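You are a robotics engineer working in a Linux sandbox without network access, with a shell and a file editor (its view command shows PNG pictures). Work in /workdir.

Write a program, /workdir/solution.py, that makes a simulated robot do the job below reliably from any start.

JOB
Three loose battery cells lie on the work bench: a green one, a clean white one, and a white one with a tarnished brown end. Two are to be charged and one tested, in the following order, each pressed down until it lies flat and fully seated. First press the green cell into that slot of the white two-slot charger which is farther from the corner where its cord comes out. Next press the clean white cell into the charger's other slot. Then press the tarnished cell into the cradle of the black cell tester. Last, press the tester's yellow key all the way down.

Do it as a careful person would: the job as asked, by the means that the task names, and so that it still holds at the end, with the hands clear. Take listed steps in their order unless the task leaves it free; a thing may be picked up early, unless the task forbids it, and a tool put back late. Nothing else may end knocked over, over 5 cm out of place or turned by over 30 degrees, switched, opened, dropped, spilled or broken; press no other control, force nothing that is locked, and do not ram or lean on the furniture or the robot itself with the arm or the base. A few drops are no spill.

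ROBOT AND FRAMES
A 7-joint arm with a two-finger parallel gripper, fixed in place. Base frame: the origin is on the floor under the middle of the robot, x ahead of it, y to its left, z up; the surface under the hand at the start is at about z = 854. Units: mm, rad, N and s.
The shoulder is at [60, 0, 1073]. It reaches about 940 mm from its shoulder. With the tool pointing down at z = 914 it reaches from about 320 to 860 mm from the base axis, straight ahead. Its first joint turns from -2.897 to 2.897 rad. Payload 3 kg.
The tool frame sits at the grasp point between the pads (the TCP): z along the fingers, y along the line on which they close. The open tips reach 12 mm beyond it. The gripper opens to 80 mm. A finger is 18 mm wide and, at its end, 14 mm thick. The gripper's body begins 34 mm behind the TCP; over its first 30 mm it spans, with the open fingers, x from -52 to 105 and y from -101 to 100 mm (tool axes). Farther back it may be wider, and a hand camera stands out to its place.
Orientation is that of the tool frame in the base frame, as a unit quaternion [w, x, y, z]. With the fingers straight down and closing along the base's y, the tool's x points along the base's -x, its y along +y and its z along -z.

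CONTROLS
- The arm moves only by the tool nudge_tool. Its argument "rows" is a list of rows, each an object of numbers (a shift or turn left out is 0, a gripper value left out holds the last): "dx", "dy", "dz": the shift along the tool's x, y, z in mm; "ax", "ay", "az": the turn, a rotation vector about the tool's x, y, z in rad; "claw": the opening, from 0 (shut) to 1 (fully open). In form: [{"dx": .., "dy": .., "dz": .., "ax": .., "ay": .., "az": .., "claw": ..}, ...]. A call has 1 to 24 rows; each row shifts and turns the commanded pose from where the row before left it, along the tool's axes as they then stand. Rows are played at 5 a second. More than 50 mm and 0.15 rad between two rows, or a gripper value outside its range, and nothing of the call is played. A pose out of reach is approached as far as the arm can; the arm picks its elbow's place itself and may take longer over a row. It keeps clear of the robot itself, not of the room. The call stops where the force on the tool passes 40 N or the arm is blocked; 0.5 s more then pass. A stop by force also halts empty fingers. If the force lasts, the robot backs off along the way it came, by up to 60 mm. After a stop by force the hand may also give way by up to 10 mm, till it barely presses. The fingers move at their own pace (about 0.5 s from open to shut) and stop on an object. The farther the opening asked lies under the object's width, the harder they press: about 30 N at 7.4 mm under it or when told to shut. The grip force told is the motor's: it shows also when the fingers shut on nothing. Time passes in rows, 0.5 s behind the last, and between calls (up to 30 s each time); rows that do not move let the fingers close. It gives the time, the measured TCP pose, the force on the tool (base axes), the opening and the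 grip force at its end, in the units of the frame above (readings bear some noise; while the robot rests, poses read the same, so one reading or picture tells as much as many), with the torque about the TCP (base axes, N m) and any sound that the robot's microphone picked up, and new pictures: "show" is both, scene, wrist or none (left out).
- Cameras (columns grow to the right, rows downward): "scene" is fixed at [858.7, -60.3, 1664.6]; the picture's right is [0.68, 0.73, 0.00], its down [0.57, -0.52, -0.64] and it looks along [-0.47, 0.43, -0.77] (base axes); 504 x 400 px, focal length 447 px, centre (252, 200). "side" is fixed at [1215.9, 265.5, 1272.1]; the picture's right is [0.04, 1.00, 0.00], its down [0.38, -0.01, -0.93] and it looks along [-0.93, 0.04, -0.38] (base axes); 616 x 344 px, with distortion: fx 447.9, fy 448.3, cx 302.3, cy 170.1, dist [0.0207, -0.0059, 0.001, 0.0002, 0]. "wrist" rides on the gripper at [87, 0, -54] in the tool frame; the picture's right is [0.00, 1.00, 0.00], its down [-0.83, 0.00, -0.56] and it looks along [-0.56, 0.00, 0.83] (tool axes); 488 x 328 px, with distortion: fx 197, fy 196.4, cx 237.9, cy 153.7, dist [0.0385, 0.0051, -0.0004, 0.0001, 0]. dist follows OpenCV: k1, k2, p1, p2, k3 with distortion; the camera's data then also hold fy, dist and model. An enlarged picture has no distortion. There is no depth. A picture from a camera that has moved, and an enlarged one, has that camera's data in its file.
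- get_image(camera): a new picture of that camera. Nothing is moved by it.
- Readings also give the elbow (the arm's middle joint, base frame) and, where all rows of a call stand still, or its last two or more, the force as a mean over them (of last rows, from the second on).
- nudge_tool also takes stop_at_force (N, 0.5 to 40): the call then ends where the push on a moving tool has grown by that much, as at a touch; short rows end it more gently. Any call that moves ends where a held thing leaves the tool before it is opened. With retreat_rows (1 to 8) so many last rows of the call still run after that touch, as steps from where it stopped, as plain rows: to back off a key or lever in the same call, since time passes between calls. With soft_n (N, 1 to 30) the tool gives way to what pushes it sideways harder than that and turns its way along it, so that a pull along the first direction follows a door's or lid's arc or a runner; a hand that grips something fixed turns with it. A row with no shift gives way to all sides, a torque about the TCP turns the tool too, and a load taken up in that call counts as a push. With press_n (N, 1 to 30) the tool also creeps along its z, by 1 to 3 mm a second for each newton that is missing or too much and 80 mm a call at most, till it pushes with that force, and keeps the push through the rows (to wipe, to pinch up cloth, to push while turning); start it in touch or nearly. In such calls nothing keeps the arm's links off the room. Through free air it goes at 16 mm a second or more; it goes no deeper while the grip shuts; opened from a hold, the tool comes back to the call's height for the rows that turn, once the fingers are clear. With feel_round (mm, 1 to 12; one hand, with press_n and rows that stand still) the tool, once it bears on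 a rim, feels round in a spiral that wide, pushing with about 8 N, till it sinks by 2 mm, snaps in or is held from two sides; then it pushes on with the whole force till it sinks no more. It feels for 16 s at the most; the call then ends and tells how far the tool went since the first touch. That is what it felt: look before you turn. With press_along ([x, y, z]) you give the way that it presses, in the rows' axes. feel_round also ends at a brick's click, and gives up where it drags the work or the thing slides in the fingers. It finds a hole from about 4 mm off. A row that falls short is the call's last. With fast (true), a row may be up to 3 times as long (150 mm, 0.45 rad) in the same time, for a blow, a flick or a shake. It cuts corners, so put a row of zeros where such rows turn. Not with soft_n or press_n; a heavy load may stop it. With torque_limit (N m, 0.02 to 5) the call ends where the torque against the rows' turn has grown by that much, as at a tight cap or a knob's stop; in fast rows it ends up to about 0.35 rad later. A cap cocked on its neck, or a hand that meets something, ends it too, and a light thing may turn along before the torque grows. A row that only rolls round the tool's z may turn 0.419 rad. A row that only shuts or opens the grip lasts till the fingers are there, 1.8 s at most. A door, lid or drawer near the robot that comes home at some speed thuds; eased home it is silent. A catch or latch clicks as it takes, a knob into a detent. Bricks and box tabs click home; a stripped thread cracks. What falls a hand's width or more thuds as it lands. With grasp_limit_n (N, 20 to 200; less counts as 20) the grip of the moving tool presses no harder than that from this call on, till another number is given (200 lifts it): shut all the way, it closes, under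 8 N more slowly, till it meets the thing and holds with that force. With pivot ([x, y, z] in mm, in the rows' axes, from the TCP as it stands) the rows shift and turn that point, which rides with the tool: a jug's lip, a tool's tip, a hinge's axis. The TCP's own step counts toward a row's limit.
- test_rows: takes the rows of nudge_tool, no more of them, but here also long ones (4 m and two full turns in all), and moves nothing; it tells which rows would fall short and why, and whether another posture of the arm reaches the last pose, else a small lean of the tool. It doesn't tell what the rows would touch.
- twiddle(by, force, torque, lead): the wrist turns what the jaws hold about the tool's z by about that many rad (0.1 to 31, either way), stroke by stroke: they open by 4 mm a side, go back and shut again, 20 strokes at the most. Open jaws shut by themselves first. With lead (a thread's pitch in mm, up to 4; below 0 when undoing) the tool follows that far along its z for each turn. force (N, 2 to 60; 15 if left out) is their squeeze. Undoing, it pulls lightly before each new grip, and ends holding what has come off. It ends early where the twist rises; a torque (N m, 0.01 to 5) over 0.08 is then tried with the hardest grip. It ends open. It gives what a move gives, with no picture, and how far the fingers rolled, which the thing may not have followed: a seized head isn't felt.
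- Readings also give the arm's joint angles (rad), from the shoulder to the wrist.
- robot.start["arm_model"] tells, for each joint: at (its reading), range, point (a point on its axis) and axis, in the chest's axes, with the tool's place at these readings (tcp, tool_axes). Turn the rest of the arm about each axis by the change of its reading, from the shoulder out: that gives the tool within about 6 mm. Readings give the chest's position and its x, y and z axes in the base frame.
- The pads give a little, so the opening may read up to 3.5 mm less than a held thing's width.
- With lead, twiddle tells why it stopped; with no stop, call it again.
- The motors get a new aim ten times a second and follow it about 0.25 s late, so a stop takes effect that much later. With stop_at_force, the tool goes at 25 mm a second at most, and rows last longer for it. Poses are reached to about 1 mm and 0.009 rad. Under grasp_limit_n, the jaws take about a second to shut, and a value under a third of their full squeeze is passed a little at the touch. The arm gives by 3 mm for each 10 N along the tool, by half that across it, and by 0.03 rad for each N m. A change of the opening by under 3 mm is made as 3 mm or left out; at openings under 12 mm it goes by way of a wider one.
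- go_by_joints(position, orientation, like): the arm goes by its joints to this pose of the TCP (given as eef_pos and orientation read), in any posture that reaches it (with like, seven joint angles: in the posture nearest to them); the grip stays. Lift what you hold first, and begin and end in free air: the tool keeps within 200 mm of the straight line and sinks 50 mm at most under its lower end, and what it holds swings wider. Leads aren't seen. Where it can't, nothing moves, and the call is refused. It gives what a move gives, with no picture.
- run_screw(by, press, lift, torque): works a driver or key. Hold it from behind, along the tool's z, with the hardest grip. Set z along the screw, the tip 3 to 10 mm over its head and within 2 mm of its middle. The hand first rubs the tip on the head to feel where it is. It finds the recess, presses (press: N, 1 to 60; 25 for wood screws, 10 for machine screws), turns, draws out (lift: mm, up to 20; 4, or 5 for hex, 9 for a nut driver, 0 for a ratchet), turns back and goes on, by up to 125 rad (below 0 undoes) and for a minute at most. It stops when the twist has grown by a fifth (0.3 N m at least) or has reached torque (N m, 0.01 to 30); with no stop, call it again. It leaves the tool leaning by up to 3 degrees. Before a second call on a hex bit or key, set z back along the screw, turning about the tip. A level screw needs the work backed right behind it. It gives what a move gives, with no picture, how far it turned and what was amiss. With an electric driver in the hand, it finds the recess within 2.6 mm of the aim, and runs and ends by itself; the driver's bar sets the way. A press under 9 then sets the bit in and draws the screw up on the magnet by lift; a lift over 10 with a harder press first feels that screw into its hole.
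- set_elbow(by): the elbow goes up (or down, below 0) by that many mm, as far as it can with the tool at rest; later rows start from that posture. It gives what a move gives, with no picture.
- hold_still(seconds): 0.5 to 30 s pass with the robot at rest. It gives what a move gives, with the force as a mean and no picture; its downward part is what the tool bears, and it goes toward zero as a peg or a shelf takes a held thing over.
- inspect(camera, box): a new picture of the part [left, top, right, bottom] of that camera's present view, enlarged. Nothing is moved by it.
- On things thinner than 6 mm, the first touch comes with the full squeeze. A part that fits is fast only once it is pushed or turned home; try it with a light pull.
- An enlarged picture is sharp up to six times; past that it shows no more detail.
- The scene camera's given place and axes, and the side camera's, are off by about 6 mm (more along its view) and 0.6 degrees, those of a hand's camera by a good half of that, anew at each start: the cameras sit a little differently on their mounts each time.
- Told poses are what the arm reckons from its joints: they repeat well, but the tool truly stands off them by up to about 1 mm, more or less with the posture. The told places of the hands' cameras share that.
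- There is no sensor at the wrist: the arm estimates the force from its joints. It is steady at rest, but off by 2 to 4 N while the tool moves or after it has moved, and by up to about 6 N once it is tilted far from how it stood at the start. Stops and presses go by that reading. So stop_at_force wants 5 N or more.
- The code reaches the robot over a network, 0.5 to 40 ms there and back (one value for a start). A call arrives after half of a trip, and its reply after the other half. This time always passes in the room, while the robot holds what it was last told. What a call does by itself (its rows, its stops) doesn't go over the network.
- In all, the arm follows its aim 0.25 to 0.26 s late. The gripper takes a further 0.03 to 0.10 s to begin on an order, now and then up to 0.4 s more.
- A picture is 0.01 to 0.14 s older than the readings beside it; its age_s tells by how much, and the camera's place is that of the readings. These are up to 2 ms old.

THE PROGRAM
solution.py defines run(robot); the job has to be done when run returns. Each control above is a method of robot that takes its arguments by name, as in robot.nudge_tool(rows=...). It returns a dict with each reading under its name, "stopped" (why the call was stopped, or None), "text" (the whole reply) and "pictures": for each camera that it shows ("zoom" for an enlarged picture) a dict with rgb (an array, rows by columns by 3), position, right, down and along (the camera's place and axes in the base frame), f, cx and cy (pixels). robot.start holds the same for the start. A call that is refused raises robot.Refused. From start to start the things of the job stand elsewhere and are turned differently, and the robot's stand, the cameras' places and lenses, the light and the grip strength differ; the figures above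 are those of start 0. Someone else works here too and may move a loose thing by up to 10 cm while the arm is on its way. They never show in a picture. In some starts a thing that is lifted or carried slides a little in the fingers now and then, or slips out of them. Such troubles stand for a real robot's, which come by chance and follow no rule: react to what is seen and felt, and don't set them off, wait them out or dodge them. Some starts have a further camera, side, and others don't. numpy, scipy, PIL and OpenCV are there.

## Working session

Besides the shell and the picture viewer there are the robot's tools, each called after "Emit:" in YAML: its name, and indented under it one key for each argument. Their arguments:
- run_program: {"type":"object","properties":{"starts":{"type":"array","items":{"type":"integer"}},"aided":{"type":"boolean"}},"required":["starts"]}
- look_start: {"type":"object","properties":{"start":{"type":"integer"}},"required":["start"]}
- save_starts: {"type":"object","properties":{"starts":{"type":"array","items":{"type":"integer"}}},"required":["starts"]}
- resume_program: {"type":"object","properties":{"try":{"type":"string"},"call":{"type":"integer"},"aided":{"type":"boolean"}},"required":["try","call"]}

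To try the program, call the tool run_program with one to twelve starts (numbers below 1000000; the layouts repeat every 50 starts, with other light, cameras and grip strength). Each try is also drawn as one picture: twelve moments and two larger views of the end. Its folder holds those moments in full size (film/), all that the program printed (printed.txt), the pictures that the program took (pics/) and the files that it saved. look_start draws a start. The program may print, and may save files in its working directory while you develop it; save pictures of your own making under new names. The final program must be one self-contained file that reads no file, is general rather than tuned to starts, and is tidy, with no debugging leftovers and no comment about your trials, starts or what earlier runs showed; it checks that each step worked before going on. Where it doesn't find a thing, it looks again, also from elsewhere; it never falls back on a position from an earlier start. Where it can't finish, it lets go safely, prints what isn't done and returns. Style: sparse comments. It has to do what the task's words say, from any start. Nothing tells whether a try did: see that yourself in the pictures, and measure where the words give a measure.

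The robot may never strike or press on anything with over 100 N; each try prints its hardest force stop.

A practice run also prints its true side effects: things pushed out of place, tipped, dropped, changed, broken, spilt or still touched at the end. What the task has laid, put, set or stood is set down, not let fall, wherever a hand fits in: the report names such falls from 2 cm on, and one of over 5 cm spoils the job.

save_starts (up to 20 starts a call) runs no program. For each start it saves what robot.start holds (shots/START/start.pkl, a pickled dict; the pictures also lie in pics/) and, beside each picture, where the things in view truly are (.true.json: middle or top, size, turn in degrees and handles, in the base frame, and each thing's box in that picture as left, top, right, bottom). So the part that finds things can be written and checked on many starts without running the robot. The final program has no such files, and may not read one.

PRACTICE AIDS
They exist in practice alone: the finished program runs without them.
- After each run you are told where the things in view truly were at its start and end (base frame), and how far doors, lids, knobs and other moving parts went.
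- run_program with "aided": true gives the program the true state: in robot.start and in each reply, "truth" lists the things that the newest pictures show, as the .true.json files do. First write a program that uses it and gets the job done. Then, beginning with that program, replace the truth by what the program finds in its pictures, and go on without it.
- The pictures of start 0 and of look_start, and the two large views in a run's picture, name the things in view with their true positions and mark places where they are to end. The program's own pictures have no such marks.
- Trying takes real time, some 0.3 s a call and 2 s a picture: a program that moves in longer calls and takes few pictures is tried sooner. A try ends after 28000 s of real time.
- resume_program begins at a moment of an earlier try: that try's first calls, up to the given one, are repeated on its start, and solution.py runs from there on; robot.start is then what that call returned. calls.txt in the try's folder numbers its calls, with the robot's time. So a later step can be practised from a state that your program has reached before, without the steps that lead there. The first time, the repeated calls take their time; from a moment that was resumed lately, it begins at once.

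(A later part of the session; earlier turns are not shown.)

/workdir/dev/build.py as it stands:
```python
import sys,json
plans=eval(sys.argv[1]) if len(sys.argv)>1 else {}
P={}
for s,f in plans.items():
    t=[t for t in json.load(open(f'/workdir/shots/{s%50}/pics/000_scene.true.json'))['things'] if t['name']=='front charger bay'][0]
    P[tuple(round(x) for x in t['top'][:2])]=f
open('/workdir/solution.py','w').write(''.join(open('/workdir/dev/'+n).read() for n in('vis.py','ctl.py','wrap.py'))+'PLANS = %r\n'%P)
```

Emit:
run_program:
  starts: [38,39,40,41,42,43,44,45,46,47,48,49]

```text
start 38: the program ran to its end; ended at 214 s after 222 calls; force stops 0; side effects: none; picture: runs/029_start38/film.png
truly, at the start (base frame, mm): rechargeable cell middle [216.0, 546.0, 864.0], turned 33.0 degrees; front charger bay top [518.0, 498.0, 883.0], turned -47.0 degrees; rechargeable cell middle [425.0, 321.0, 864.0], turned 60.0 degrees; back charger bay top [554.0, 532.0, 883.0], turned -47.0 degrees; tarnished cell middle [480.0, 76.0, 864.0], turned 5.0 degrees; tester cradle top [644.0, 328.0, 879.0], turned -47.0 degrees; cell tester test key middle [710.0, 345.0, 886.0], slid to -0.0 (shut 0.0, open 5.0); cell charger middle [550.0, 514.0, 879.0], turned -47.0 degrees; left work bench drawer middle [366.0, 391.0, 746.0], slid to 0.0 (shut 0.0, open 320.0); cell charger cord middle [514.0, 719.0, 872.0]
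truly, at the end (base frame, mm): rechargeable cell middle [518.0, 497.0, 890.0], turned -46.0 degrees; front charger bay top [518.0, 498.0, 883.0], turned -47.0 degrees; rechargeable cell middle [554.0, 531.0, 890.0], turned -46.0 degrees; back charger bay top [554.0, 532.0, 883.0], turned -47.0 degrees; tarnished cell middle [645.0, 328.0, 886.0], turned -47.0 degrees; tester cradle top [645.0, 328.0, 879.0], turned -47.0 degrees; cell tester test key middle [711.0, 345.0, 886.0], slid to -0.0 (shut 0.0, open 5.0); cell tester middle [674.0, 355.0, 877.0], turned -47.0 degrees; stick lighter middle [795.0, 168.0, 868.0], turned -47.0 degrees; stick lighter trigger middle [778.0, 186.0, 886.0], slid to -0.0 (shut 0.0, open 5.0); candle snuffer middle [855.0, 220.0, 873.0], turned -47.0 degrees; cell tray middle [798.0, 514.0, 865.0], turned -47.0 degrees; cell charger middle [550.0, 514.0, 879.0], turned -47.0 degrees; wind-up lamp crank middle [982.0, 248.0, 912.0], turned to -0.0 degrees (shut 0.0, open 360.0); wind-up lamp middle [1061.0, 323.0, 999.0], turned -47.0 degrees; candle lantern middle [936.0, 645.0, 994.0], turned -47.0 degrees
truly, parts that move: cell tester test key slides from 0 (shut) to 5 (open) mm: -0 at the start, -0 to 5 on the way, -0 at the end; left work bench drawer slides from 0 (shut) to 320 (open) mm: 0 at the start, 0 to 0 on the way, 0 at the end; lantern door turns from 0 (shut) to 120 (open) degrees: 0 at the start, 0 to 0 on the way, 0 at the end; lantern door turns from 0 (shut) to 120 (open) degrees: 0 at the start, 0 to 0 on the way, 0 at the end; stick lighter trigger slides from 0 (shut) to 5 (open) mm: -0 at the start, -0 to -0 on the way, -0 at the end; wind-up lamp crank turns from 0 (shut) to 360 (open) degrees: -0 at the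 start, -0 to -0 on the way, -0 at the end; middle work bench drawer slides from 0 (shut) to 320 (open) mm: 0 at the start, 0 to 0 on the way, 0 at the end

start 39: the program ran to its end; ended at 210 s after 227 calls; force stops 0; side effects: none; picture: runs/029_start39/film.png
truly, at the start (base frame, mm): rechargeable cell middle [240.0, 559.0, 851.0], turned -173.0 degrees; front charger bay top [409.0, 587.0, 870.0], turned -39.0 degrees; rechargeable cell middle [176.0, 416.0, 851.0], turned 46.0 degrees; back charger bay top [441.0, 626.0, 870.0], turned -39.0 degrees; tarnished cell middle [433.0, 235.0, 851.0], turned 16.0 degrees; tester cradle top [557.0, 435.0, 866.0], turned -39.0 degrees; cell tester test key middle [620.0, 461.0, 873.0], slid to -0.0 (shut 0.0, open 5.0); cell tester middle [582.0, 467.0, 864.0], turned -39.0 degrees; cell charger middle [439.0, 608.0, 866.0], turned -39.0 degrees; stick lighter trigger middle [709.0, 313.0, 873.0], slid to -0.0 (shut 0.0, open 5.0); stick lighter middle [728.0, 297.0, 855.0], turned -39.0 degrees; candle snuffer middle [781.0, 358.0, 860.0], turned -39.0 degrees; left work bench drawer middle [273.0, 461.0, 732.0], slid to 0.0 (shut 0.0, open 320.0)
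truly, at the end (base frame, mm): rechargeable cell middle [409.0, 588.0, 877.0], turned -39.0 degrees; front charger bay top [409.0, 587.0, 870.0], turned -39.0 degrees; rechargeable cell middle [441.0, 626.0, 877.0], turned -39.0 degrees; back charger bay top [440.0, 626.0, 870.0], turned -39.0 degrees; tarnished cell middle [558.0, 435.0, 873.0], turned -39.0 degrees; tester cradle top [558.0, 435.0, 866.0], turned -39.0 degrees; cell tester test key middle [622.0, 461.0, 873.0], slid to -0.0 (shut 0.0, open 5.0); cell tester middle [583.0, 466.0, 864.0], turned -39.0 degrees; stick lighter middle [728.0, 297.0, 855.0], turned -39.0 degrees; stick lighter trigger middle [709.0, 313.0, 873.0], slid to -0.0 (shut 0.0, open 5.0); candle snuffer middle [781.0, 358.0, 860.0], turned -39.0 degrees; cell tray middle [684.0, 641.0, 852.0], turned -39.0 degrees; cell charger middle [439.0, 608.0, 866.0], turned -39.0 degrees; wind-up lamp crank middle [902.0, 402.0, 899.0], turned to -0.0 degrees (shut 0.0, open 360.0); lantern door middle [766.0, 737.0, 935.0], turned to 0.0 degrees (shut 0.0, open 120.0); wind-up lamp middle [971.0, 487.0, 986.0], turned -39.0 degrees
truly, parts that move: cell tester test key slides from 0 (shut) to 5 (open) mm: -0 at the start, -0 to 5 on the way, -0 at the end; stick lighter trigger slides from 0 (shut) to 5 (open) mm: -0 at the start, -0 to -0 on the way, -0 at the end; left work bench drawer slides from 0 (shut) to 320 (open) mm: 0 at the start, 0 to 0 on the way, 0 at the end; lantern door turns from 0 (shut) to 120 (open) degrees: 0 at the start, 0 to 0 on the way, 0 at the end; lantern door turns from 0 (shut) to 120 (open) degrees: 0 at the start, 0 to 0 on the way, 0 at the end; wind-up lamp crank turns from 0 (shut) to 360 (open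) degrees: -0 at the start, -0 to -0 on the way, -0 at the end; lantern door turns from 0 (shut) to 120 (open) degrees: 0 at the start, 0 to 0 on the way, 0 at the end; middle work bench drawer slides from 0 (shut) to 320 (open) mm: 0 at the start, 0 to 0 on the way, 0 at the end

start 40: the program ran to its end; ended at 204 s after 217 calls; force stops 1, the hardest at 40 N; side effects: none; picture: runs/029_start40/film.png
truly, at the start (base frame, mm): rechargeable cell middle [256.0, 514.0, 852.0], turned -69.0 degrees; front charger bay top [398.0, 535.0, 871.0], turned -41.0 degrees; rechargeable cell middle [363.0, 240.0, 852.0], turned 10.0 degrees; back charger bay top [431.0, 572.0, 871.0], turned -41.0 degrees; tarnished cell middle [511.0, 134.0, 852.0], turned 151.0 degrees; tester cradle top [539.0, 377.0, 867.0], turned -41.0 degrees; cell tester test key middle [604.0, 400.0, 874.0], slid to -0.0 (shut 0.0, open 5.0); cell charger middle [429.0, 554.0, 867.0], turned -41.0 degrees; cell tester middle [566.0, 407.0, 865.0], turned -41.0 degrees
truly, at the end (base frame, mm): rechargeable cell middle [398.0, 534.0, 878.0], turned -41.0 degrees; front charger bay top [398.0, 535.0, 871.0], turned -41.0 degrees; rechargeable cell middle [431.0, 572.0, 878.0], turned -41.0 degrees; back charger bay top [431.0, 572.0, 871.0], turned -41.0 degrees; tarnished cell middle [541.0, 379.0, 874.0], turned -42.0 degrees; tester cradle top [540.0, 378.0, 867.0], turned -41.0 degrees; cell tester test key middle [604.0, 401.0, 874.0], slid to -0.0 (shut 0.0, open 5.0); cell tester middle [566.0, 408.0, 865.0], turned -41.0 degrees; stick lighter middle [704.0, 232.0, 856.0], turned -41.0 degrees; stick lighter trigger middle [685.0, 248.0, 874.0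], slid to -0.0 (shut 0.0, open 5.0); candle snuffer middle [760.0, 289.0, 861.0], turned -41.0 degrees; cell tray middle [675.0, 577.0, 853.0], turned -41.0 degrees; cell charger middle [429.0, 555.0, 867.0], turned -41.0 degrees; wind-up lamp crank middle [883.0, 328.0, 900.0], turned to -0.0 degrees (shut 0.0, open 360.0); lantern door middle [761.0, 669.0, 936.0], turned to 0.0 degrees (shut 0.0, open 120.0); wind-up lamp middle [955.0, 410.0, 987.0], turned -41.0 degrees
truly, parts that move: cell tester test key slides from 0 (shut) to 5 (open) mm: -0 at the start, -0 to 5 on the way, -0 at the end; lantern door turns from 0 (shut) to 120 (open) degrees: 0 at the start, 0 to 0 on the way, 0 at the end; lantern door turns from 0 (shut) to 120 (open) degrees: 0 at the start, 0 to 0 on the way, 0 at the end; left work bench drawer slides from 0 (shut) to 320 (open) mm: 0 at the start, 0 to 0 on the way, 0 at the end; stick lighter trigger slides from 0 (shut) to 5 (open) mm: -0 at the start, -0 to -0 on the way, -0 at the end; wind-up lamp crank turns from 0 (shut) to 360 (open) degrees: -0 at the start, -0 to -0 on the way, -0 at the end; lantern door turns from 0 (shut) to 120 (open) degrees: 0 at the start, 0 to 0 on the way, 0 at the end; middle work bench drawer slides from 0 (shut) to 320 (open) mm: 0 at the start, 0 to 0 on the way, 0 at the end

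start 41: the program ran to its end; ended at 313 s after 315 calls; force stops 0; side effects: none; picture: runs/029_start41/film.png
truly, at the start (base frame, mm): rechargeable cell middle [386.0, 485.0, 853.0], turned 103.0 degrees; front charger bay top [512.0, 460.0, 872.0], turned -49.0 degrees; rechargeable cell middle [342.0, 174.0, 853.0], turned -65.0 degrees; back charger bay top [550.0, 493.0, 872.0], turned -49.0 degrees; tarnished cell middle [532.0, 105.0, 853.0], turned -119.0 degrees; tester cradle top [632.0, 286.0, 868.0], turned -49.0 degrees; cell tester test key middle [699.0, 300.0, 875.0], slid to -0.0 (shut 0.0, open 5.0); cell charger middle [545.0, 476.0, 868.0], turned -49.0 degrees; left work bench drawer middle [357.0, 359.0, 735.0], slid to 0.0 (shut 0.0, open 320.0); cell tester middle [662.0, 312.0, 866.0], turned -49.0 degrees
truly, at the end (base frame, mm): rechargeable cell middle [495.0, 450.0, 879.0], turned -32.0 degrees; front charger bay top [495.0, 450.0, 872.0], turned -33.0 degrees; rechargeable cell middle [522.0, 492.0, 879.0], turned -33.0 degrees; back charger bay top [522.0, 492.0, 872.0], turned -33.0 degrees; tarnished cell middle [631.0, 286.0, 875.0], turned -49.0 degrees; tester cradle top [632.0, 286.0, 868.0], turned -49.0 degrees; cell tester test key middle [699.0, 301.0, 875.0], slid to -0.0 (shut 0.0, open 5.0); cell tester middle [662.0, 312.0, 866.0], turned -49.0 degrees; stick lighter middle [776.0, 120.0, 857.0], turned -49.0 degrees; stick lighter trigger middle [760.0, 139.0, 875.0], slid to -0.0 (shut 0.0, open 5.0); candle snuffer middle [839.0, 170.0, 862.0], turned -49.0 degrees; cell tray middle [793.0, 466.0, 854.0], turned -49.0 degrees; cell charger middle [522.0, 474.0, 868.0], turned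 -33.0 degrees; wind-up lamp crank middle [966.0, 193.0, 901.0], turned to -0.0 degrees (shut 0.0, open 360.0); lantern door middle [890.0, 546.0, 937.0], turned to 0.0 degrees (shut 0.0, open 120.0); wind-up lamp middle [1048.0, 265.0, 988.0], turned -49.0 degrees
truly, parts that move: cell tester test key slides from 0 (shut) to 5 (open) mm: -0 at the start, -0 to 5 on the way, -0 at the end; left work bench drawer slides from 0 (shut) to 320 (open) mm: 0 at the start, 0 to 0 on the way, 0 at the end; lantern door turns from 0 (shut) to 120 (open) degrees: 0 at the start, 0 to 0 on the way, 0 at the end; lantern door turns from 0 (shut) to 120 (open) degrees: 0 at the start, 0 to 0 on the way, 0 at the end; stick lighter trigger slides from 0 (shut) to 5 (open) mm: -0 at the start, -0 to -0 on the way, -0 at the end; wind-up lamp crank turns from 0 (shut) to 360 (open) degrees: -0 at the start, -0 to -0 on the way, -0 at the end; lantern door turns from 0 (shut) to 120 (open) degrees: 0 at the start, 0 to 0 on the way, 0 at the end; middle work bench drawer slides from 0 (shut) to 320 (open) mm: 0 at the start, 0 to 0 on the way, 0 at the end
Setback: the cell does not enter level
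Setback: the charger's slot is not where it was

start 42: the program ran to its end; ended at 209 s after 228 calls; force stops 0; side effects: none; picture: runs/029_start42/film.png
truly, at the start (base frame, mm): rechargeable cell middle [254.0, 267.0, 862.0], turned -46.0 degrees; front charger bay top [478.0, 435.0, 881.0], turned -49.0 degrees; rechargeable cell middle [320.0, 279.0, 862.0], turned 14.0 degrees; back charger bay top [516.0, 468.0, 881.0], turned -49.0 degrees; tarnished cell middle [542.0, 175.0, 862.0], turned -95.0 degrees; tester cradle top [598.0, 261.0, 877.0], turned -49.0 degrees; cell tester test key middle [665.0, 275.0, 884.0], slid to -0.0 (shut 0.0, open 5.0); stick lighter trigger middle [726.0, 114.0, 884.0], slid to -0.0 (shut 0.0, open 5.0); stick lighter middle [743.0, 95.0, 866.0], turned -49.0 degrees; cell tester middle [628.0, 287.0, 875.0], turned -49.0 degrees
truly, at the end (base frame, mm): rechargeable cell middle [479.0, 435.0, 888.0], turned -49.0 degrees; front charger bay top [478.0, 435.0, 881.0], turned -49.0 degrees; rechargeable cell middle [517.0, 469.0, 888.0], turned -49.0 degrees; back charger bay top [516.0, 468.0, 881.0], turned -49.0 degrees; tarnished cell middle [599.0, 260.0, 884.0], turned -49.0 degrees; tester cradle top [598.0, 260.0, 877.0], turned -49.0 degrees; cell tester test key middle [665.0, 275.0, 884.0], slid to -0.0 (shut 0.0, open 5.0); cell tester middle [628.0, 286.0, 875.0], turned -49.0 degrees; stick lighter middle [743.0, 95.0, 866.0], turned -49.0 degrees; stick lighter trigger middle [726.0, 114.0, 884.0], slid to -0.0 (shut 0.0, open 5.0); candle snuffer middle [805.0, 145.0, 871.0], turned -49.0 degrees; cell tray middle [759.0, 441.0, 863.0], turned -49.0 degrees; cell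 charger middle [511.0, 451.0, 877.0], turned -49.0 degrees; wind-up lamp crank middle [932.0, 168.0, 910.0], turned to -0.0 degrees (shut 0.0, open 360.0); lantern door middle [855.0, 522.0, 946.0], turned to 0.0 degrees (shut 0.0, open 120.0); wind-up lamp middle [1015.0, 240.0, 997.0], turned -49.0 degrees
truly, parts that move: cell tester test key slides from 0 (shut) to 5 (open) mm: -0 at the start, -0 to 5 on the way, -0 at the end; stick lighter trigger slides from 0 (shut) to 5 (open) mm: -0 at the start, -0 to -0 on the way, -0 at the end; lantern door turns from 0 (shut) to 120 (open) degrees: 0 at the start, 0 to 0 on the way, 0 at the end; lantern door turns from 0 (shut) to 120 (open) degrees: 0 at the start, 0 to 0 on the way, 0 at the end; left work bench drawer slides from 0 (shut) to 320 (open) mm: 0 at the start, 0 to 0 on the way, 0 at the end; wind-up lamp crank turns from 0 (shut) to 360 (open) degrees: -0 at the start, -0 to -0 on the way, -0 at the end; lantern door turns from 0 (shut) to 120 (open) degrees: 0 at the start, 0 to 0 on the way, 0 at the end; middle work bench drawer slides from 0 (shut) to 320 (open) mm: 0 at the start, 0 to 0 on the way, 0 at the end

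start 43: the program ran to its end; ended at 205 s after 221 calls; force stops 0; side effects: none; picture: runs/029_start43/film.png
truly, at the start (base frame, mm): rechargeable cell middle [243.0, 463.0, 862.0], turned -66.0 degrees; front charger bay top [412.0, 486.0, 881.0], turned -40.0 degrees; rechargeable cell middle [381.0, 335.0, 862.0], turned -48.0 degrees; back charger bay top [444.0, 524.0, 881.0], turned -40.0 degrees; tarnished cell middle [550.0, 209.0, 862.0], turned 145.0 degrees; tester cradle top [558.0, 333.0, 877.0], turned -40.0 degrees; cell tester test key middle [622.0, 358.0, 884.0], slid to -0.0 (shut 0.0, open 5.0); cell tester middle [584.0, 363.0, 875.0], turned -40.0 degrees; stick lighter trigger middle [708.0, 208.0, 884.0], slid to -0.0 (shut 0.0, open 5.0); stick lighter middle [728.0, 193.0, 866.0], turned -40.0 degrees; candle snuffer middle [781.0, 252.0, 871.0], turned -40.0 degrees; cell charger middle [442.0, 506.0, 877.0], turned -40.0 degrees; middle work bench drawer middle [665.0, 38.0, 744.0], slid to 0.0 (shut 0.0, open 320.0); cell tray middle [688.0, 537.0, 863.0], turned -40.0 degrees; wind-up lamp crank middle [903.0, 295.0, 911.0], turned to -0.0 degrees (shut 0.0, open 360.0); walnut middle [892.0, 113.0, 875.0], turned -129.0 degrees
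truly, at the end (base frame, mm): rechargeable cell middle [412.0, 485.0, 888.0], turned -39.0 degrees; front charger bay top [412.0, 485.0, 881.0], turned -40.0 degrees; rechargeable cell middle [444.0, 524.0, 888.0], turned -39.0 degrees; back charger bay top [444.0, 524.0, 881.0], turned -40.0 degrees; tarnished cell middle [558.0, 333.0, 884.0], turned -39.0 degrees; tester cradle top [558.0, 333.0, 877.0], turned -40.0 degrees; cell tester test key middle [622.0, 358.0, 884.0], slid to -0.0 (shut 0.0, open 5.0); cell tester middle [584.0, 364.0, 875.0], turned -40.0 degrees; stick lighter middle [728.0, 193.0, 866.0], turned -40.0 degrees; stick lighter trigger middle [708.0, 208.0, 884.0], slid to -0.0 (shut 0.0, open 5.0); candle snuffer middle [781.0, 252.0, 871.0], turned -40.0 degrees; cell tray middle [688.0, 537.0, 863.0], turned -40.0 degrees; cell charger middle [442.0, 506.0, 877.0], turned -40.0 degrees; wind-up lamp crank middle [903.0, 295.0, 911.0], turned to -0.0 degrees (shut 0.0, open 360.0); lantern door middle [771.0, 631.0, 946.0], turned to 0.0 degrees (shut 0.0, open 120.0); lantern door middle [639.0, 740.0, 946.0], turned to 0.0 degrees (shut 0.0, open 120.0)
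truly, parts that move: cell tester test key slides from 0 (shut) to 5 (open) mm: -0 at the start, -0 to 5 on the way, -0 at the end; stick lighter trigger slides from 0 (shut) to 5 (open) mm: -0 at the start, -0 to -0 on the way, -0 at the end; middle work bench drawer slides from 0 (shut) to 320 (open) mm: 0 at the start, 0 to 0 on the way, 0 at the end; wind-up lamp crank turns from 0 (shut) to 360 (open) degrees: -0 at the start, -0 to -0 on the way, -0 at the end; lantern door turns from 0 (shut) to 120 (open) degrees: 0 at the start, 0 to 0 on the way, 0 at the end; left work bench drawer slides from 0 (shut) to 320 (open) mm: 0 at the start, 0 to 0 on the way, 0 at the end; lantern door turns from 0 (shut) to 120 (open) degrees: 0 at the start, 0 to 0 on the way, 0 at the end; lantern door turns from 0 (shut) to 120 (open) degrees: 0 at the start, 0 to 0 on the way, 0 at the end

start 44: the program ran to its end; ended at 215 s after 228 calls; force stops 0; side effects: none; picture: runs/029_start44/film.png
truly, at the start (base frame, mm): rechargeable cell middle [351.0, -1.0, 848.0], turned -126.0 degrees; front charger bay top [626.0, 92.0, 867.0], turned -86.0 degrees; rechargeable cell middle [473.0, -43.0, 848.0], turned 71.0 degrees; back charger bay top [676.0, 96.0, 867.0], turned -86.0 degrees; tarnished cell middle [510.0, -253.0, 848.0], turned 2.0 degrees; tester cradle top [617.0, -119.0, 863.0], turned -86.0 degrees; cell tester test key middle [679.0, -147.0, 870.0], slid to -0.0 (shut 0.0, open 5.0); cell charger middle [661.0, 85.0, 863.0], turned -86.0 degrees; left work bench drawer middle [441.0, 105.0, 730.0], slid to 0.0 (shut 0.0, open 320.0); cell tester middle [657.0, -116.0, 861.0], turned -86.0 degrees; cell charger cord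 middle [762.0, 267.0, 855.0]
truly, at the end (base frame, mm): rechargeable cell middle [627.0, 92.0, 874.0], turned -86.0 degrees; front charger bay top [626.0, 92.0, 867.0], turned -86.0 degrees; rechargeable cell middle [677.0, 95.0, 874.0], turned -86.0 degrees; back charger bay top [676.0, 95.0, 867.0], turned -86.0 degrees; tarnished cell middle [617.0, -119.0, 870.0], turned -85.0 degrees; tester cradle top [617.0, -119.0, 863.0], turned -86.0 degrees; cell tester test key middle [680.0, -148.0, 870.0], slid to -0.0 (shut 0.0, open 5.0); cell tester middle [657.0, -116.0, 861.0], turned -86.0 degrees; stick lighter middle [634.0, -339.0, 852.0], turned -86.0 degrees; stick lighter trigger middle [632.0, -314.0, 870.0], slid to -0.0 (shut 0.0, open 5.0); candle snuffer middle [714.0, -336.0, 857.0], turned -86.0 degrees; cell tray middle [854.0, -71.0, 849.0], turned -86.0 degrees; cell charger middle [662.0, 84.0, 863.0], turned -86.0 degrees; wind-up lamp crank middle [829.0, -394.0, 896.0], turned to -0.0 degrees (shut 0.0, open 360.0); lantern door middle [980.0, -65.0, 932.0], turned to 0.0 degrees (shut 0.0, open 120.0); wind-up lamp middle [938.0, -385.0, 983.0], turned -86.0 degrees
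truly, parts that move: cell tester test key slides from 0 (shut) to 5 (open) mm: -0 at the start, -0 to 5 on the way, -0 at the end; left work bench drawer slides from 0 (shut) to 320 (open) mm: 0 at the start, 0 to 0 on the way, 0 at the end; lantern door turns from 0 (shut) to 120 (open) degrees: 0 at the start, 0 to 0 on the way, 0 at the end; lantern door turns from 0 (shut) to 120 (open) degrees: 0 at the start, 0 to 0 on the way, 0 at the end; stick lighter trigger slides from 0 (shut) to 5 (open) mm: -0 at the start, -0 to -0 on the way, -0 at the end; wind-up lamp crank turns from 0 (shut) to 360 (open) degrees: -0 at the start, -0 to -0 on the way, -0 at the end; lantern door turns from 0 (shut) to 120 (open) degrees: 0 at the start, 0 to 0 on the way, 0 at the end; middle work bench drawer slides from 0 (shut) to 320 (open) mm: 0 at the start, 0 to 0 on the way, 0 at the end

start 45: the program ran to its end; ended at 207 s after 221 calls; force stops 0; side effects: none; picture: runs/029_start45/film.png
truly, at the start (base frame, mm): rechargeable cell middle [462.0, 517.0, 851.0], turned 23.0 degrees; front charger bay top [521.0, 475.0, 870.0], turned -45.0 degrees; rechargeable cell middle [355.0, 181.0, 851.0], turned 2.0 degrees; back charger bay top [556.0, 510.0, 870.0], turned -45.0 degrees; tarnished cell middle [503.0, 150.0, 851.0], turned -5.0 degrees; tester cradle top [653.0, 309.0, 866.0], turned -45.0 degrees; cell tester test key middle [718.0, 328.0, 873.0], slid to -0.0 (shut 0.0, open 5.0); stick lighter trigger middle [791.0, 172.0, 873.0], slid to -0.0 (shut 0.0, open 5.0); stick lighter middle [809.0, 154.0, 855.0], turned -45.0 degrees; cell tester middle [681.0, 337.0, 864.0], turned -45.0 degrees
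truly, at the end (base frame, mm): rechargeable cell middle [523.0, 475.0, 877.0], turned -44.0 degrees; front charger bay top [522.0, 475.0, 870.0], turned -45.0 degrees; rechargeable cell middle [558.0, 510.0, 877.0], turned -44.0 degrees; back charger bay top [558.0, 510.0, 870.0], turned -45.0 degrees; tarnished cell middle [652.0, 310.0, 873.0], turned -45.0 degrees; tester cradle top [652.0, 309.0, 866.0], turned -45.0 degrees; cell tester test key middle [718.0, 329.0, 873.0], slid to -0.0 (shut 0.0, open 5.0); cell tester middle [681.0, 338.0, 864.0], turned -45.0 degrees; stick lighter middle [809.0, 154.0, 855.0], turned -45.0 degrees; stick lighter trigger middle [791.0, 172.0, 873.0], slid to -0.0 (shut 0.0, open 5.0); candle snuffer middle [868.0, 209.0, 860.0], turned -45.0 degrees; cell tray middle [800.0, 501.0, 852.0], turned -45.0 degrees; cell charger middle [554.0, 493.0, 866.0], turned -45.0 degrees; wind-up lamp crank middle [993.0, 240.0, 899.0], turned to -0.0 degrees (shut 0.0, open 360.0); wind-up lamp middle [1070.0, 318.0, 986.0], turned -45.0 degrees; walnut middle [966.0, 60.0, 864.0], turned -135.0 degrees
truly, parts that move: cell tester test key slides from 0 (shut) to 5 (open) mm: -0 at the start, -0 to 5 on the way, -0 at the end; stick lighter trigger slides from 0 (shut) to 5 (open) mm: -0 at the start, -0 to -0 on the way, -0 at the end; lantern door turns from 0 (shut) to 120 (open) degrees: 0 at the start, 0 to 0 on the way, 0 at the end; lantern door turns from 0 (shut) to 120 (open) degrees: 0 at the start, 0 to 0 on the way, 0 at the end; left work bench drawer slides from 0 (shut) to 320 (open) mm: 0 at the start, 0 to 0 on the way, 0 at the end; wind-up lamp crank turns from 0 (shut) to 360 (open) degrees: -0 at the start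, -0 to -0 on the way, -0 at the end; lantern door turns from 0 (shut) to 120 (open) degrees: 0 at the start, 0 to 0 on the way, 0 at the end; middle work bench drawer slides from 0 (shut) to 320 (open) mm: 0 at the start, 0 to 0 on the way, 0 at the end

start 46: the program ran to its end; ended at 216 s after 223 calls; force stops 1, the hardest at 40 N; side effects: none; picture: runs/029_start46/film.png
truly, at the start (base frame, mm): rechargeable cell middle [245.0, 588.0, 856.0], turned 168.0 degrees; front charger bay top [509.0, 467.0, 875.0], turned -49.0 degrees; rechargeable cell middle [370.0, 299.0, 856.0], turned -56.0 degrees; back charger bay top [546.0, 500.0, 875.0], turned -49.0 degrees; tarnished cell middle [525.0, 155.0, 856.0], turned 44.0 degrees; tester cradle top [628.0, 293.0, 871.0], turned -49.0 degrees; cell tester test key middle [695.0, 307.0, 878.0], slid to -0.0 (shut 0.0, open 5.0); left work bench drawer middle [353.0, 367.0, 738.0], slid to 0.0 (shut 0.0, open 320.0)
truly, at the end (base frame, mm): rechargeable cell middle [509.0, 468.0, 882.0], turned -49.0 degrees; front charger bay top [509.0, 467.0, 875.0], turned -49.0 degrees; rechargeable cell middle [546.0, 500.0, 882.0], turned -49.0 degrees; back charger bay top [546.0, 500.0, 875.0], turned -49.0 degrees; tarnished cell middle [628.0, 293.0, 878.0], turned -48.0 degrees; tester cradle top [627.0, 293.0, 871.0], turned -49.0 degrees; cell tester test key middle [694.0, 307.0, 878.0], slid to -0.0 (shut 0.0, open 5.0); cell tester middle [657.0, 319.0, 869.0], turned -49.0 degrees; stick lighter middle [773.0, 127.0, 860.0], turned -49.0 degrees; stick lighter trigger middle [756.0, 146.0, 878.0], slid to -0.0 (shut 0.0, open 5.0); candle snuffer middle [835.0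, 177.0, 865.0], turned -49.0 degrees; cell tray middle [789.0, 473.0, 857.0], turned -49.0 degrees; cell charger middle [542.0, 483.0, 871.0], turned -49.0 degrees; wind-up lamp crank middle [962.0, 200.0, 905.0], turned to -0.0 degrees (shut 0.0, open 360.0); lantern door middle [886.0, 553.0, 940.0], turned to 0.0 degrees (shut 0.0, open 120.0); wind-up lamp middle [1045.0, 272.0, 992.0], turned -49.0 degrees
truly, parts that move: cell tester test key slides from 0 (shut) to 5 (open) mm: -0 at the start, -0 to 5 on the way, -0 at the end; left work bench drawer slides from 0 (shut) to 320 (open) mm: 0 at the start, 0 to 0 on the way, 0 at the end; lantern door turns from 0 (shut) to 120 (open) degrees: 0 at the start, 0 to 0 on the way, 0 at the end; lantern door turns from 0 (shut) to 120 (open) degrees: 0 at the start, 0 to 0 on the way, 0 at the end; stick lighter trigger slides from 0 (shut) to 5 (open) mm: -0 at the start, -0 to -0 on the way, -0 at the end; wind-up lamp crank turns from 0 (shut) to 360 (open) degrees: -0 at the start, -0 to -0 on the way, -0 at the end; lantern door turns from 0 (shut) to 120 (open) degrees: 0 at the start, 0 to 0 on the way, 0 at the end; middle work bench drawer slides from 0 (shut) to 320 (open) mm: 0 at the start, 0 to 0 on the way, 0 at the end

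start 47: the program ran to its end; ended at 210 s after 224 calls; force stops 0; side effects: none; picture: runs/029_start47/film.png
truly, at the start (base frame, mm): rechargeable cell middle [13.0, 414.0, 848.0], turned -108.0 degrees; front charger bay top [18.0, 709.0, 867.0], turned -2.0 degrees; rechargeable cell middle [163.0, 398.0, 848.0], turned 42.0 degrees; back charger bay top [20.0, 759.0, 867.0], turned -2.0 degrees; tarnished cell middle [263.0, 474.0, 848.0], turned -143.0 degrees; tester cradle top [227.0, 677.0, 863.0], turned -2.0 degrees; cell tester test key middle [262.0, 736.0, 870.0], slid to -0.0 (shut 0.0, open 5.0)
truly, at the end (base frame, mm): rechargeable cell middle [17.0, 709.0, 874.0], turned -2.0 degrees; front charger bay top [17.0, 709.0, 867.0], turned -2.0 degrees; rechargeable cell middle [19.0, 759.0, 874.0], turned -2.0 degrees; back charger bay top [19.0, 759.0, 867.0], turned -2.0 degrees; tarnished cell middle [226.0, 676.0, 870.0], turned -2.0 degrees; tester cradle top [226.0, 676.0, 863.0], turned -2.0 degrees; cell tester test key middle [261.0, 735.0, 870.0], slid to -0.0 (shut 0.0, open 5.0); cell tester middle [228.0, 716.0, 861.0], turned -2.0 degrees; stick lighter middle [447.0, 669.0, 852.0], turned -2.0 degrees; stick lighter trigger middle [422.0, 670.0, 870.0], slid to -0.0 (shut 0.0, open 5.0); candle snuffer middle [453.0, 749.0, 857.0], turned -2.0 degrees; cell tray middle [205.0, 918.0, 849.0], turned -2.0 degrees; cell charger middle [29.0, 744.0, 863.0], turned -2.0 degrees; wind-up lamp crank middle [523.0, 857.0, 897.0], turned to -0.0 degrees (shut 0.0, open 360.0); lantern door middle [213.0, 1043.0, 932.0], turned to 0.0 degrees (shut 0.0, open 120.0); wind-up lamp middle [527.0, 967.0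, 984.0], turned -2.0 degrees
truly, parts that move: cell tester test key slides from 0 (shut) to 5 (open) mm: -0 at the start, -0 to 5 on the way, -0 at the end; lantern door turns from 0 (shut) to 120 (open) degrees: 0 at the start, 0 to 0 on the way, 0 at the end; lantern door turns from 0 (shut) to 120 (open) degrees: 0 at the start, 0 to 0 on the way, 0 at the end; left work bench drawer slides from 0 (shut) to 320 (open) mm: 0 at the start, 0 to 0 on the way, 0 at the end; stick lighter trigger slides from 0 (shut) to 5 (open) mm: -0 at the start, -0 to -0 on the way, -0 at the end; wind-up lamp crank turns from 0 (shut) to 360 (open) degrees: -0 at the start, -0 to -0 on the way, -0 at the end; middle work bench drawer slides from 0 (shut) to 320 (open) mm: 0 at the start, 0 to 0 on the way, 0 at the end; lantern door turns from 0 (shut) to 120 (open) degrees: 0 at the start, 0 to 0 on the way, 0 at the end

start 48: the program ran to its end; ended at 209 s after 226 calls; force stops 1, the hardest at 40 N; side effects: none; picture: runs/029_start48/film.png
truly, at the start (base frame, mm): rechargeable cell middle [279.0, 478.0, 864.0], turned 88.0 degrees; front charger bay top [441.0, 506.0, 883.0], turned -39.0 degrees; rechargeable cell middle [411.0, 190.0, 864.0], turned 150.0 degrees; back charger bay top [472.0, 545.0, 883.0], turned -39.0 degrees; tarnished cell middle [533.0, 246.0, 864.0], turned -75.0 degrees; tester cradle top [589.0, 356.0, 879.0], turned -39.0 degrees; cell tester test key middle [653.0, 382.0, 886.0], slid to -0.0 (shut 0.0, open 5.0); stick lighter trigger middle [742.0, 234.0, 886.0], slid to -0.0 (shut 0.0, open 5.0); stick lighter middle [761.0, 218.0, 868.0], turned -39.0 degrees; cell tester middle [614.0, 387.0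, 877.0], turned -39.0 degrees
truly, at the end (base frame, mm): rechargeable cell middle [441.0, 507.0, 890.0], turned -39.0 degrees; front charger bay top [441.0, 507.0, 883.0], turned -39.0 degrees; rechargeable cell middle [472.0, 546.0, 890.0], turned -39.0 degrees; back charger bay top [472.0, 546.0, 883.0], turned -39.0 degrees; tarnished cell middle [590.0, 356.0, 886.0], turned -39.0 degrees; tester cradle top [590.0, 356.0, 879.0], turned -39.0 degrees; cell tester test key middle [653.0, 382.0, 886.0], slid to -0.0 (shut 0.0, open 5.0); cell tester middle [615.0, 387.0, 877.0], turned -39.0 degrees; stick lighter middle [761.0, 218.0, 868.0], turned -39.0 degrees; stick lighter trigger middle [742.0, 234.0, 886.0], slid to -0.0 (shut 0.0, open 5.0); candle snuffer middle [814.0, 278.0, 873.0], turned -39.0 degrees; cell tray middle [716.0, 562.0, 865.0], turned -39.0 degrees; cell charger middle [471.0, 528.0, 879.0], turned -39.0 degrees; wind-up lamp crank middle [935.0, 323.0, 912.0], turned to -0.0 degrees (shut 0.0, open 360.0); lantern door middle [797.0, 657.0, 948.0], turned to 0.0 degrees (shut 0.0, open 120.0); wind-up lamp middle [1003.0, 408.0, 999.0], turned -39.0 degrees
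truly, parts that move: cell tester test key slides from 0 (shut) to 5 (open) mm: -0 at the start, -0 to 5 on the way, -0 at the end; stick lighter trigger slides from 0 (shut) to 5 (open) mm: -0 at the start, -0 to -0 on the way, -0 at the end; lantern door turns from 0 (shut) to 120 (open) degrees: 0 at the start, 0 to 0 on the way, 0 at the end; lantern door turns from 0 (shut) to 120 (open) degrees: 0 at the start, 0 to 0 on the way, 0 at the end; left work bench drawer slides from 0 (shut) to 320 (open) mm: 0 at the start, 0 to 0 on the way, 0 at the end; wind-up lamp crank turns from 0 (shut) to 360 (open) degrees: -0 at the start, -0 to -0 on the way, -0 at the end; lantern door turns from 0 (shut) to 120 (open) degrees: 0 at the start, 0 to 0 on the way, 0 at the end; middle work bench drawer slides from 0 (shut) to 320 (open) mm: 0 at the start, 0 to 0 on the way, 0 at the end

start 49: the program ran to its end; ended at 215 s after 218 calls; force stops 0; side effects: none; picture: runs/029_start49/film.png
truly, at the start (base frame, mm): rechargeable cell middle [396.0, 582.0, 849.0], turned -110.0 degrees; front charger bay top [454.0, 514.0, 868.0], turned -43.0 degrees; rechargeable cell middle [368.0, 348.0, 849.0], turned 163.0 degrees; back charger bay top [488.0, 550.0, 868.0], turned -43.0 degrees; tarnished cell middle [509.0, 142.0, 849.0], turned -179.0 degrees; tester cradle top [590.0, 352.0, 864.0], turned -43.0 degrees; cell tester test key middle [655.0, 373.0, 871.0], slid to -0.0 (shut 0.0, open 5.0)
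truly, at the end (base frame, mm): rechargeable cell middle [455.0, 514.0, 875.0], turned -43.0 degrees; front charger bay top [455.0, 514.0, 868.0], turned -43.0 degrees; rechargeable cell middle [488.0, 550.0, 875.0], turned -43.0 degrees; back charger bay top [489.0, 550.0, 868.0], turned -43.0 degrees; tarnished cell middle [590.0, 351.0, 871.0], turned -43.0 degrees; tester cradle top [590.0, 351.0, 864.0], turned -43.0 degrees; cell tester test key middle [655.0, 372.0, 871.0], slid to -0.0 (shut 0.0, open 5.0); cell tester middle [617.0, 380.0, 862.0], turned -43.0 degrees; stick lighter middle [750.0, 201.0, 853.0], turned -43.0 degrees; stick lighter trigger middle [732.0, 218.0, 871.0], slid to -0.0 (shut 0.0, open 5.0); candle snuffer middle [808.0, 257.0, 858.0], turned -43.0 degrees; cell tray middle [732.0, 547.0, 850.0], turned -43.0 degrees; cell charger middle [486.0, 533.0, 864.0], turned -43.0 degrees; lantern door middle [821.0, 637.0, 933.0], turned to 0.0 degrees (shut 0.0, open 120.0); lantern door middle [697.0, 753.0, 933.0], turned to 0.0 degrees (shut 0.0, open 120.0); candle lantern middle [862.0, 686.0, 979.0], turned -43.0 degrees
truly, parts that move: cell tester test key slides from 0 (shut) to 5 (open) mm: -0 at the start, -0 to 5 on the way, -0 at the end; lantern door turns from 0 (shut) to 120 (open) degrees: 0 at the start, 0 to 0 on the way, 0 at the end; lantern door turns from 0 (shut) to 120 (open) degrees: 0 at the start, 0 to 0 on the way, 0 at the end; left work bench drawer slides from 0 (shut) to 320 (open) mm: 0 at the start, 0 to 0 on the way, 0 at the end; stick lighter trigger slides from 0 (shut) to 5 (open) mm: -0 at the start, -0 to -0 on the way, -0 at the end; wind-up lamp crank turns from 0 (shut) to 360 (open) degrees: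 -0 at the start, -0 to -0 on the way, -0 at the end; lantern door turns from 0 (shut) to 120 (open) degrees: 0 at the start, 0 to 0 on the way, 0 at the end; middle work bench drawer slides from 0 (shut) to 320 (open) mm: 0 at the start, 0 to 0 on the way, 0 at the end
```

View /workdir/runs/029_start41/film.png

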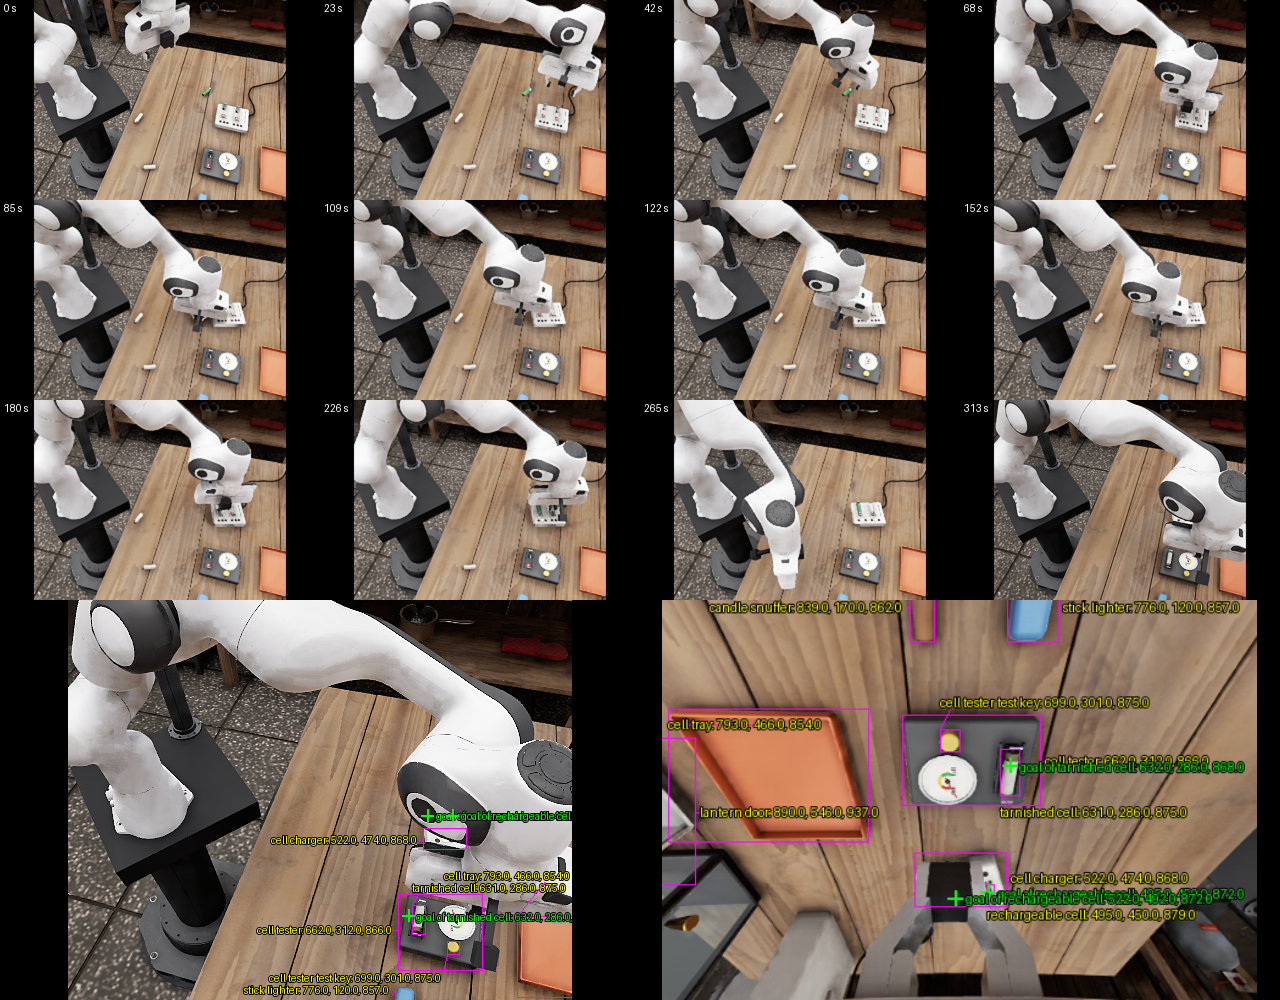

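```bash
cd /workdir && cp solution.py dev/final_a.py; ls runs/029_start41 runs/029_start41/film; ls runs/029_start41/pics | tr '\n' ' '; echo; grep -nE "inspect|get_image" runs/029_start41/calls.txt | tr '\n' ';'; for s in 40 46 48; do grep -iE "stop|force" runs/029_start$s/calls.txt; done; python3 dev/build.py
```

```text
runs/029_start41:
calls.txt
film
film.png
pics
printed.txt
solution.py

runs/029_start41/film:
00_0s.png
01_23s.png
02_42s.png
03_68s.png
04_85s.png
05_109s.png
06_122s.png
07_152s.png
08_180s.png
09_226s.png
10_265s.png
11_313s.png
000_scene.json 000_scene.png 000_side.json 000_side.png 000_wrist.json 000_wrist.png 004_wrist.json 004_wrist.png 009_zoom.json 009_zoom.png 013_zoom.json 013_zoom.png 018_zoom.json 018_zoom.png 023_zoom.json 023_zoom.png 027_zoom.json 027_zoom.png 032_zoom.json 032_zoom.png 036_zoom.json 036_zoom.png 041_wrist.json 041_wrist.png 045_zoom.json 045_zoom.png 050_wrist.json 050_wrist.png 054_zoom.json 054_zoom.png 059_wrist.json 059_wrist.png 074_zoom.json 074_zoom.png 079_zoom.json 079_zoom.png 082_zoom.json 082_zoom.png 091_zoom.json 091_zoom.png 092_scene.json 092_scene.png 112_wrist.json 112_wrist.png 114_zoom.json 114_zoom.png 119_wrist.json 119_wrist.png 129_zoom.json 129_zoom.png 136_zoom.json 136_zoom.png 137_scene.json 137_scene.png 157_wrist.json 157_wrist.png 161_wrist.json 161_wrist.png 163_zoom.json 163_zoom.png 168_wrist.json 168_wrist.png 177_zoom.json 177_zoom.png 181_zoom.json 181_zoom.png 187_zoom.json 187_zoom.png 196_zoom.json 196_zoom.png 216_zoom.json 216_zoom.png 221_wrist.json 221_wrist.png 225_zoom.json 225_zoom.png 229_wrist.json 229_wrist.png 237_zoom.json 237_zoom.png 242_zoom.json 242_zoom.png 245_zoom.json 245_zoom.png 253_zoom.json 253_zoom.png 277_zoom.json 277_zoom.png 281_wrist.json 281_wrist.png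 286_zoom.json 286_zoom.png 290_wrist.json 290_wrist.png 297_zoom.json 297_zoom.png 302_zoom.json 302_zoom.png 306_zoom.json 306_zoom.png 315_zoom.json 315_zoom.png 337_zoom.json 337_zoom.png 341_zoom.json 341_zoom.png 
4:4 4.5 s get_image;8:8 7.2 s inspect;12:12 10.2 s inspect;16:16 13.0 s inspect;20:20 17.2 s inspect;24:24 19.9 s inspect;28:28 24.3 s inspect;32:32 26.9 s inspect;36:36 31.1 s get_image;40:40 33.9 s inspect;44:44 37.7 s get_image;48:48 40.5 s inspect;52:52 43.1 s get_image;65:65 55.8 s inspect;69:69 63.4 s inspect;72:72 65.8 s inspect;80:80 73.0 s inspect;81:81 73.1 s get_image;98:98 94.0 s get_image;100:100 95.4 s inspect;104:104 98.1 s get_image;113:113 107.1 s inspect;118:118 115.9 s inspect;119:119 116.0 s get_image;136:136 137.2 s get_image;140:140 140.2 s get_image;142:142 141.7 s inspect;146:146 144.3 s get_image;154:154 152.3 s inspect;158:158 160.1 s inspect;163:163 163.9 s inspect;171:171 171.2 s inspect;190:190 188.4 s inspect;194:194 192.3 s get_image;198:198 195.0 s inspect;202:202 201.1 s get_image;209:209 208.3 s inspect;213:213 215.1 s inspect;216:216 217.5 s inspect;224:224 224.7 s inspect;246:246 245.0 s inspect;250:250 249.3 s get_image;254:254 252.1 s inspect;258:258 256.5 s get_image;265:265 263.8 s inspect;269:269 269.4 s inspect;273:273 272.5 s inspect;281:281 279.8 s inspect;302:302 299.5 s inspect;306:306 301.9 s inspect;
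```

Emit:
run_program:
  starts: [41,40]
  aided: true

```text
start 41: the program ran to its end; ended at 220 s after 230 calls; force stops 0; side effects: none; picture: runs/030_start41/film.png
truly, at the start (base frame, mm): rechargeable cell middle [386.0, 485.0, 853.0], turned 103.0 degrees; front charger bay top [512.0, 460.0, 872.0], turned -49.0 degrees; rechargeable cell middle [342.0, 174.0, 853.0], turned -65.0 degrees; back charger bay top [550.0, 493.0, 872.0], turned -49.0 degrees; tarnished cell middle [532.0, 105.0, 853.0], turned -119.0 degrees; tester cradle top [632.0, 286.0, 868.0], turned -49.0 degrees; cell tester test key middle [699.0, 300.0, 875.0], slid to -0.0 (shut 0.0, open 5.0); cell charger middle [545.0, 476.0, 868.0], turned -49.0 degrees; left work bench drawer middle [357.0, 359.0, 735.0], slid to 0.0 (shut 0.0, open 320.0); cell tester middle [662.0, 312.0, 866.0], turned -49.0 degrees
truly, at the end (base frame, mm): rechargeable cell middle [513.0, 461.0, 879.0], turned -49.0 degrees; front charger bay top [513.0, 461.0, 872.0], turned -49.0 degrees; rechargeable cell middle [551.0, 494.0, 879.0], turned -49.0 degrees; back charger bay top [550.0, 494.0, 872.0], turned -49.0 degrees; tarnished cell middle [632.0, 286.0, 875.0], turned -49.0 degrees; tester cradle top [632.0, 286.0, 868.0], turned -49.0 degrees; cell tester test key middle [698.0, 300.0, 875.0], slid to -0.0 (shut 0.0, open 5.0); cell tester middle [662.0, 312.0, 866.0], turned -49.0 degrees; stick lighter middle [776.0, 120.0, 857.0], turned -49.0 degrees; stick lighter trigger middle [760.0, 139.0, 875.0], slid to -0.0 (shut 0.0, open 5.0); candle snuffer middle [839.0, 170.0, 862.0], turned -49.0 degrees; cell tray middle [793.0, 466.0, 854.0], turned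 -49.0 degrees; cell charger middle [545.0, 476.0, 868.0], turned -49.0 degrees; wind-up lamp crank middle [966.0, 193.0, 901.0], turned to -0.0 degrees (shut 0.0, open 360.0); lantern door middle [890.0, 546.0, 937.0], turned to 0.0 degrees (shut 0.0, open 120.0); wind-up lamp middle [1048.0, 265.0, 988.0], turned -49.0 degrees
truly, parts that move: cell tester test key slides from 0 (shut) to 5 (open) mm: -0 at the start, -0 to 5 on the way, -0 at the end; left work bench drawer slides from 0 (shut) to 320 (open) mm: 0 at the start, 0 to 0 on the way, 0 at the end; lantern door turns from 0 (shut) to 120 (open) degrees: 0 at the start, 0 to 0 on the way, 0 at the end; lantern door turns from 0 (shut) to 120 (open) degrees: 0 at the start, 0 to 0 on the way, 0 at the end; stick lighter trigger slides from 0 (shut) to 5 (open) mm: -0 at the start, -0 to -0 on the way, -0 at the end; wind-up lamp crank turns from 0 (shut) to 360 (open) degrees: -0 at the start, -0 to -0 on the way, -0 at the end; lantern door turns from 0 (shut) to 120 (open) degrees: 0 at the start, 0 to 0 on the way, 0 at the end; middle work bench drawer slides from 0 (shut) to 320 (open) mm: 0 at the start, 0 to 0 on the way, 0 at the end

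start 40: the program ran to its end; ended at 212 s after 224 calls; force stops 0; side effects: none; picture: runs/030_start40/film.png
truly, at the start (base frame, mm): rechargeable cell middle [256.0, 514.0, 852.0], turned -69.0 degrees; front charger bay top [398.0, 535.0, 871.0], turned -41.0 degrees; rechargeable cell middle [363.0, 240.0, 852.0], turned 10.0 degrees; back charger bay top [431.0, 572.0, 871.0], turned -41.0 degrees; tarnished cell middle [511.0, 134.0, 852.0], turned 151.0 degrees; tester cradle top [539.0, 377.0, 867.0], turned -41.0 degrees; cell tester test key middle [604.0, 400.0, 874.0], slid to -0.0 (shut 0.0, open 5.0); cell charger middle [429.0, 554.0, 867.0], turned -41.0 degrees; cell tester middle [566.0, 407.0, 865.0], turned -41.0 degrees
truly, at the end (base frame, mm): rechargeable cell middle [397.0, 535.0, 878.0], turned -42.0 degrees; front charger bay top [397.0, 535.0, 871.0], turned -41.0 degrees; rechargeable cell middle [430.0, 572.0, 878.0], turned -42.0 degrees; back charger bay top [430.0, 572.0, 871.0], turned -41.0 degrees; tarnished cell middle [538.0, 378.0, 874.0], turned -41.0 degrees; tester cradle top [538.0, 379.0, 867.0], turned -41.0 degrees; cell tester test key middle [603.0, 402.0, 874.0], slid to -0.0 (shut 0.0, open 5.0); cell tester middle [565.0, 409.0, 865.0], turned -41.0 degrees; stick lighter middle [704.0, 232.0, 856.0], turned -41.0 degrees; stick lighter trigger middle [685.0, 248.0, 874.0], slid to -0.0 (shut 0.0, open 5.0); candle snuffer middle [760.0, 289.0, 861.0], turned -41.0 degrees; cell tray middle [675.0, 577.0, 853.0], turned -41.0 degrees; cell charger middle [428.0, 554.0, 867.0], turned -41.0 degrees; wind-up lamp crank middle [883.0, 328.0, 900.0], turned to -0.0 degrees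 (shut 0.0, open 360.0); lantern door middle [761.0, 669.0, 936.0], turned to 0.0 degrees (shut 0.0, open 120.0); wind-up lamp middle [955.0, 410.0, 987.0], turned -41.0 degrees
truly, parts that move: cell tester test key slides from 0 (shut) to 5 (open) mm: -0 at the start, -0 to 5 on the way, -0 at the end; lantern door turns from 0 (shut) to 120 (open) degrees: 0 at the start, 0 to 0 on the way, 0 at the end; lantern door turns from 0 (shut) to 120 (open) degrees: 0 at the start, 0 to 0 on the way, 0 at the end; left work bench drawer slides from 0 (shut) to 320 (open) mm: 0 at the start, 0 to 0 on the way, 0 at the end; stick lighter trigger slides from 0 (shut) to 5 (open) mm: -0 at the start, -0 to -0 on the way, -0 at the end; wind-up lamp crank turns from 0 (shut) to 360 (open) degrees: -0 at the start, -0 to -0 on the way, -0 at the end; lantern door turns from 0 (shut) to 120 (open) degrees: 0 at the start, 0 to 0 on the way, 0 at the end; middle work bench drawer slides from 0 (shut) to 320 (open) mm: 0 at the start, 0 to 0 on the way, 0 at the end
```

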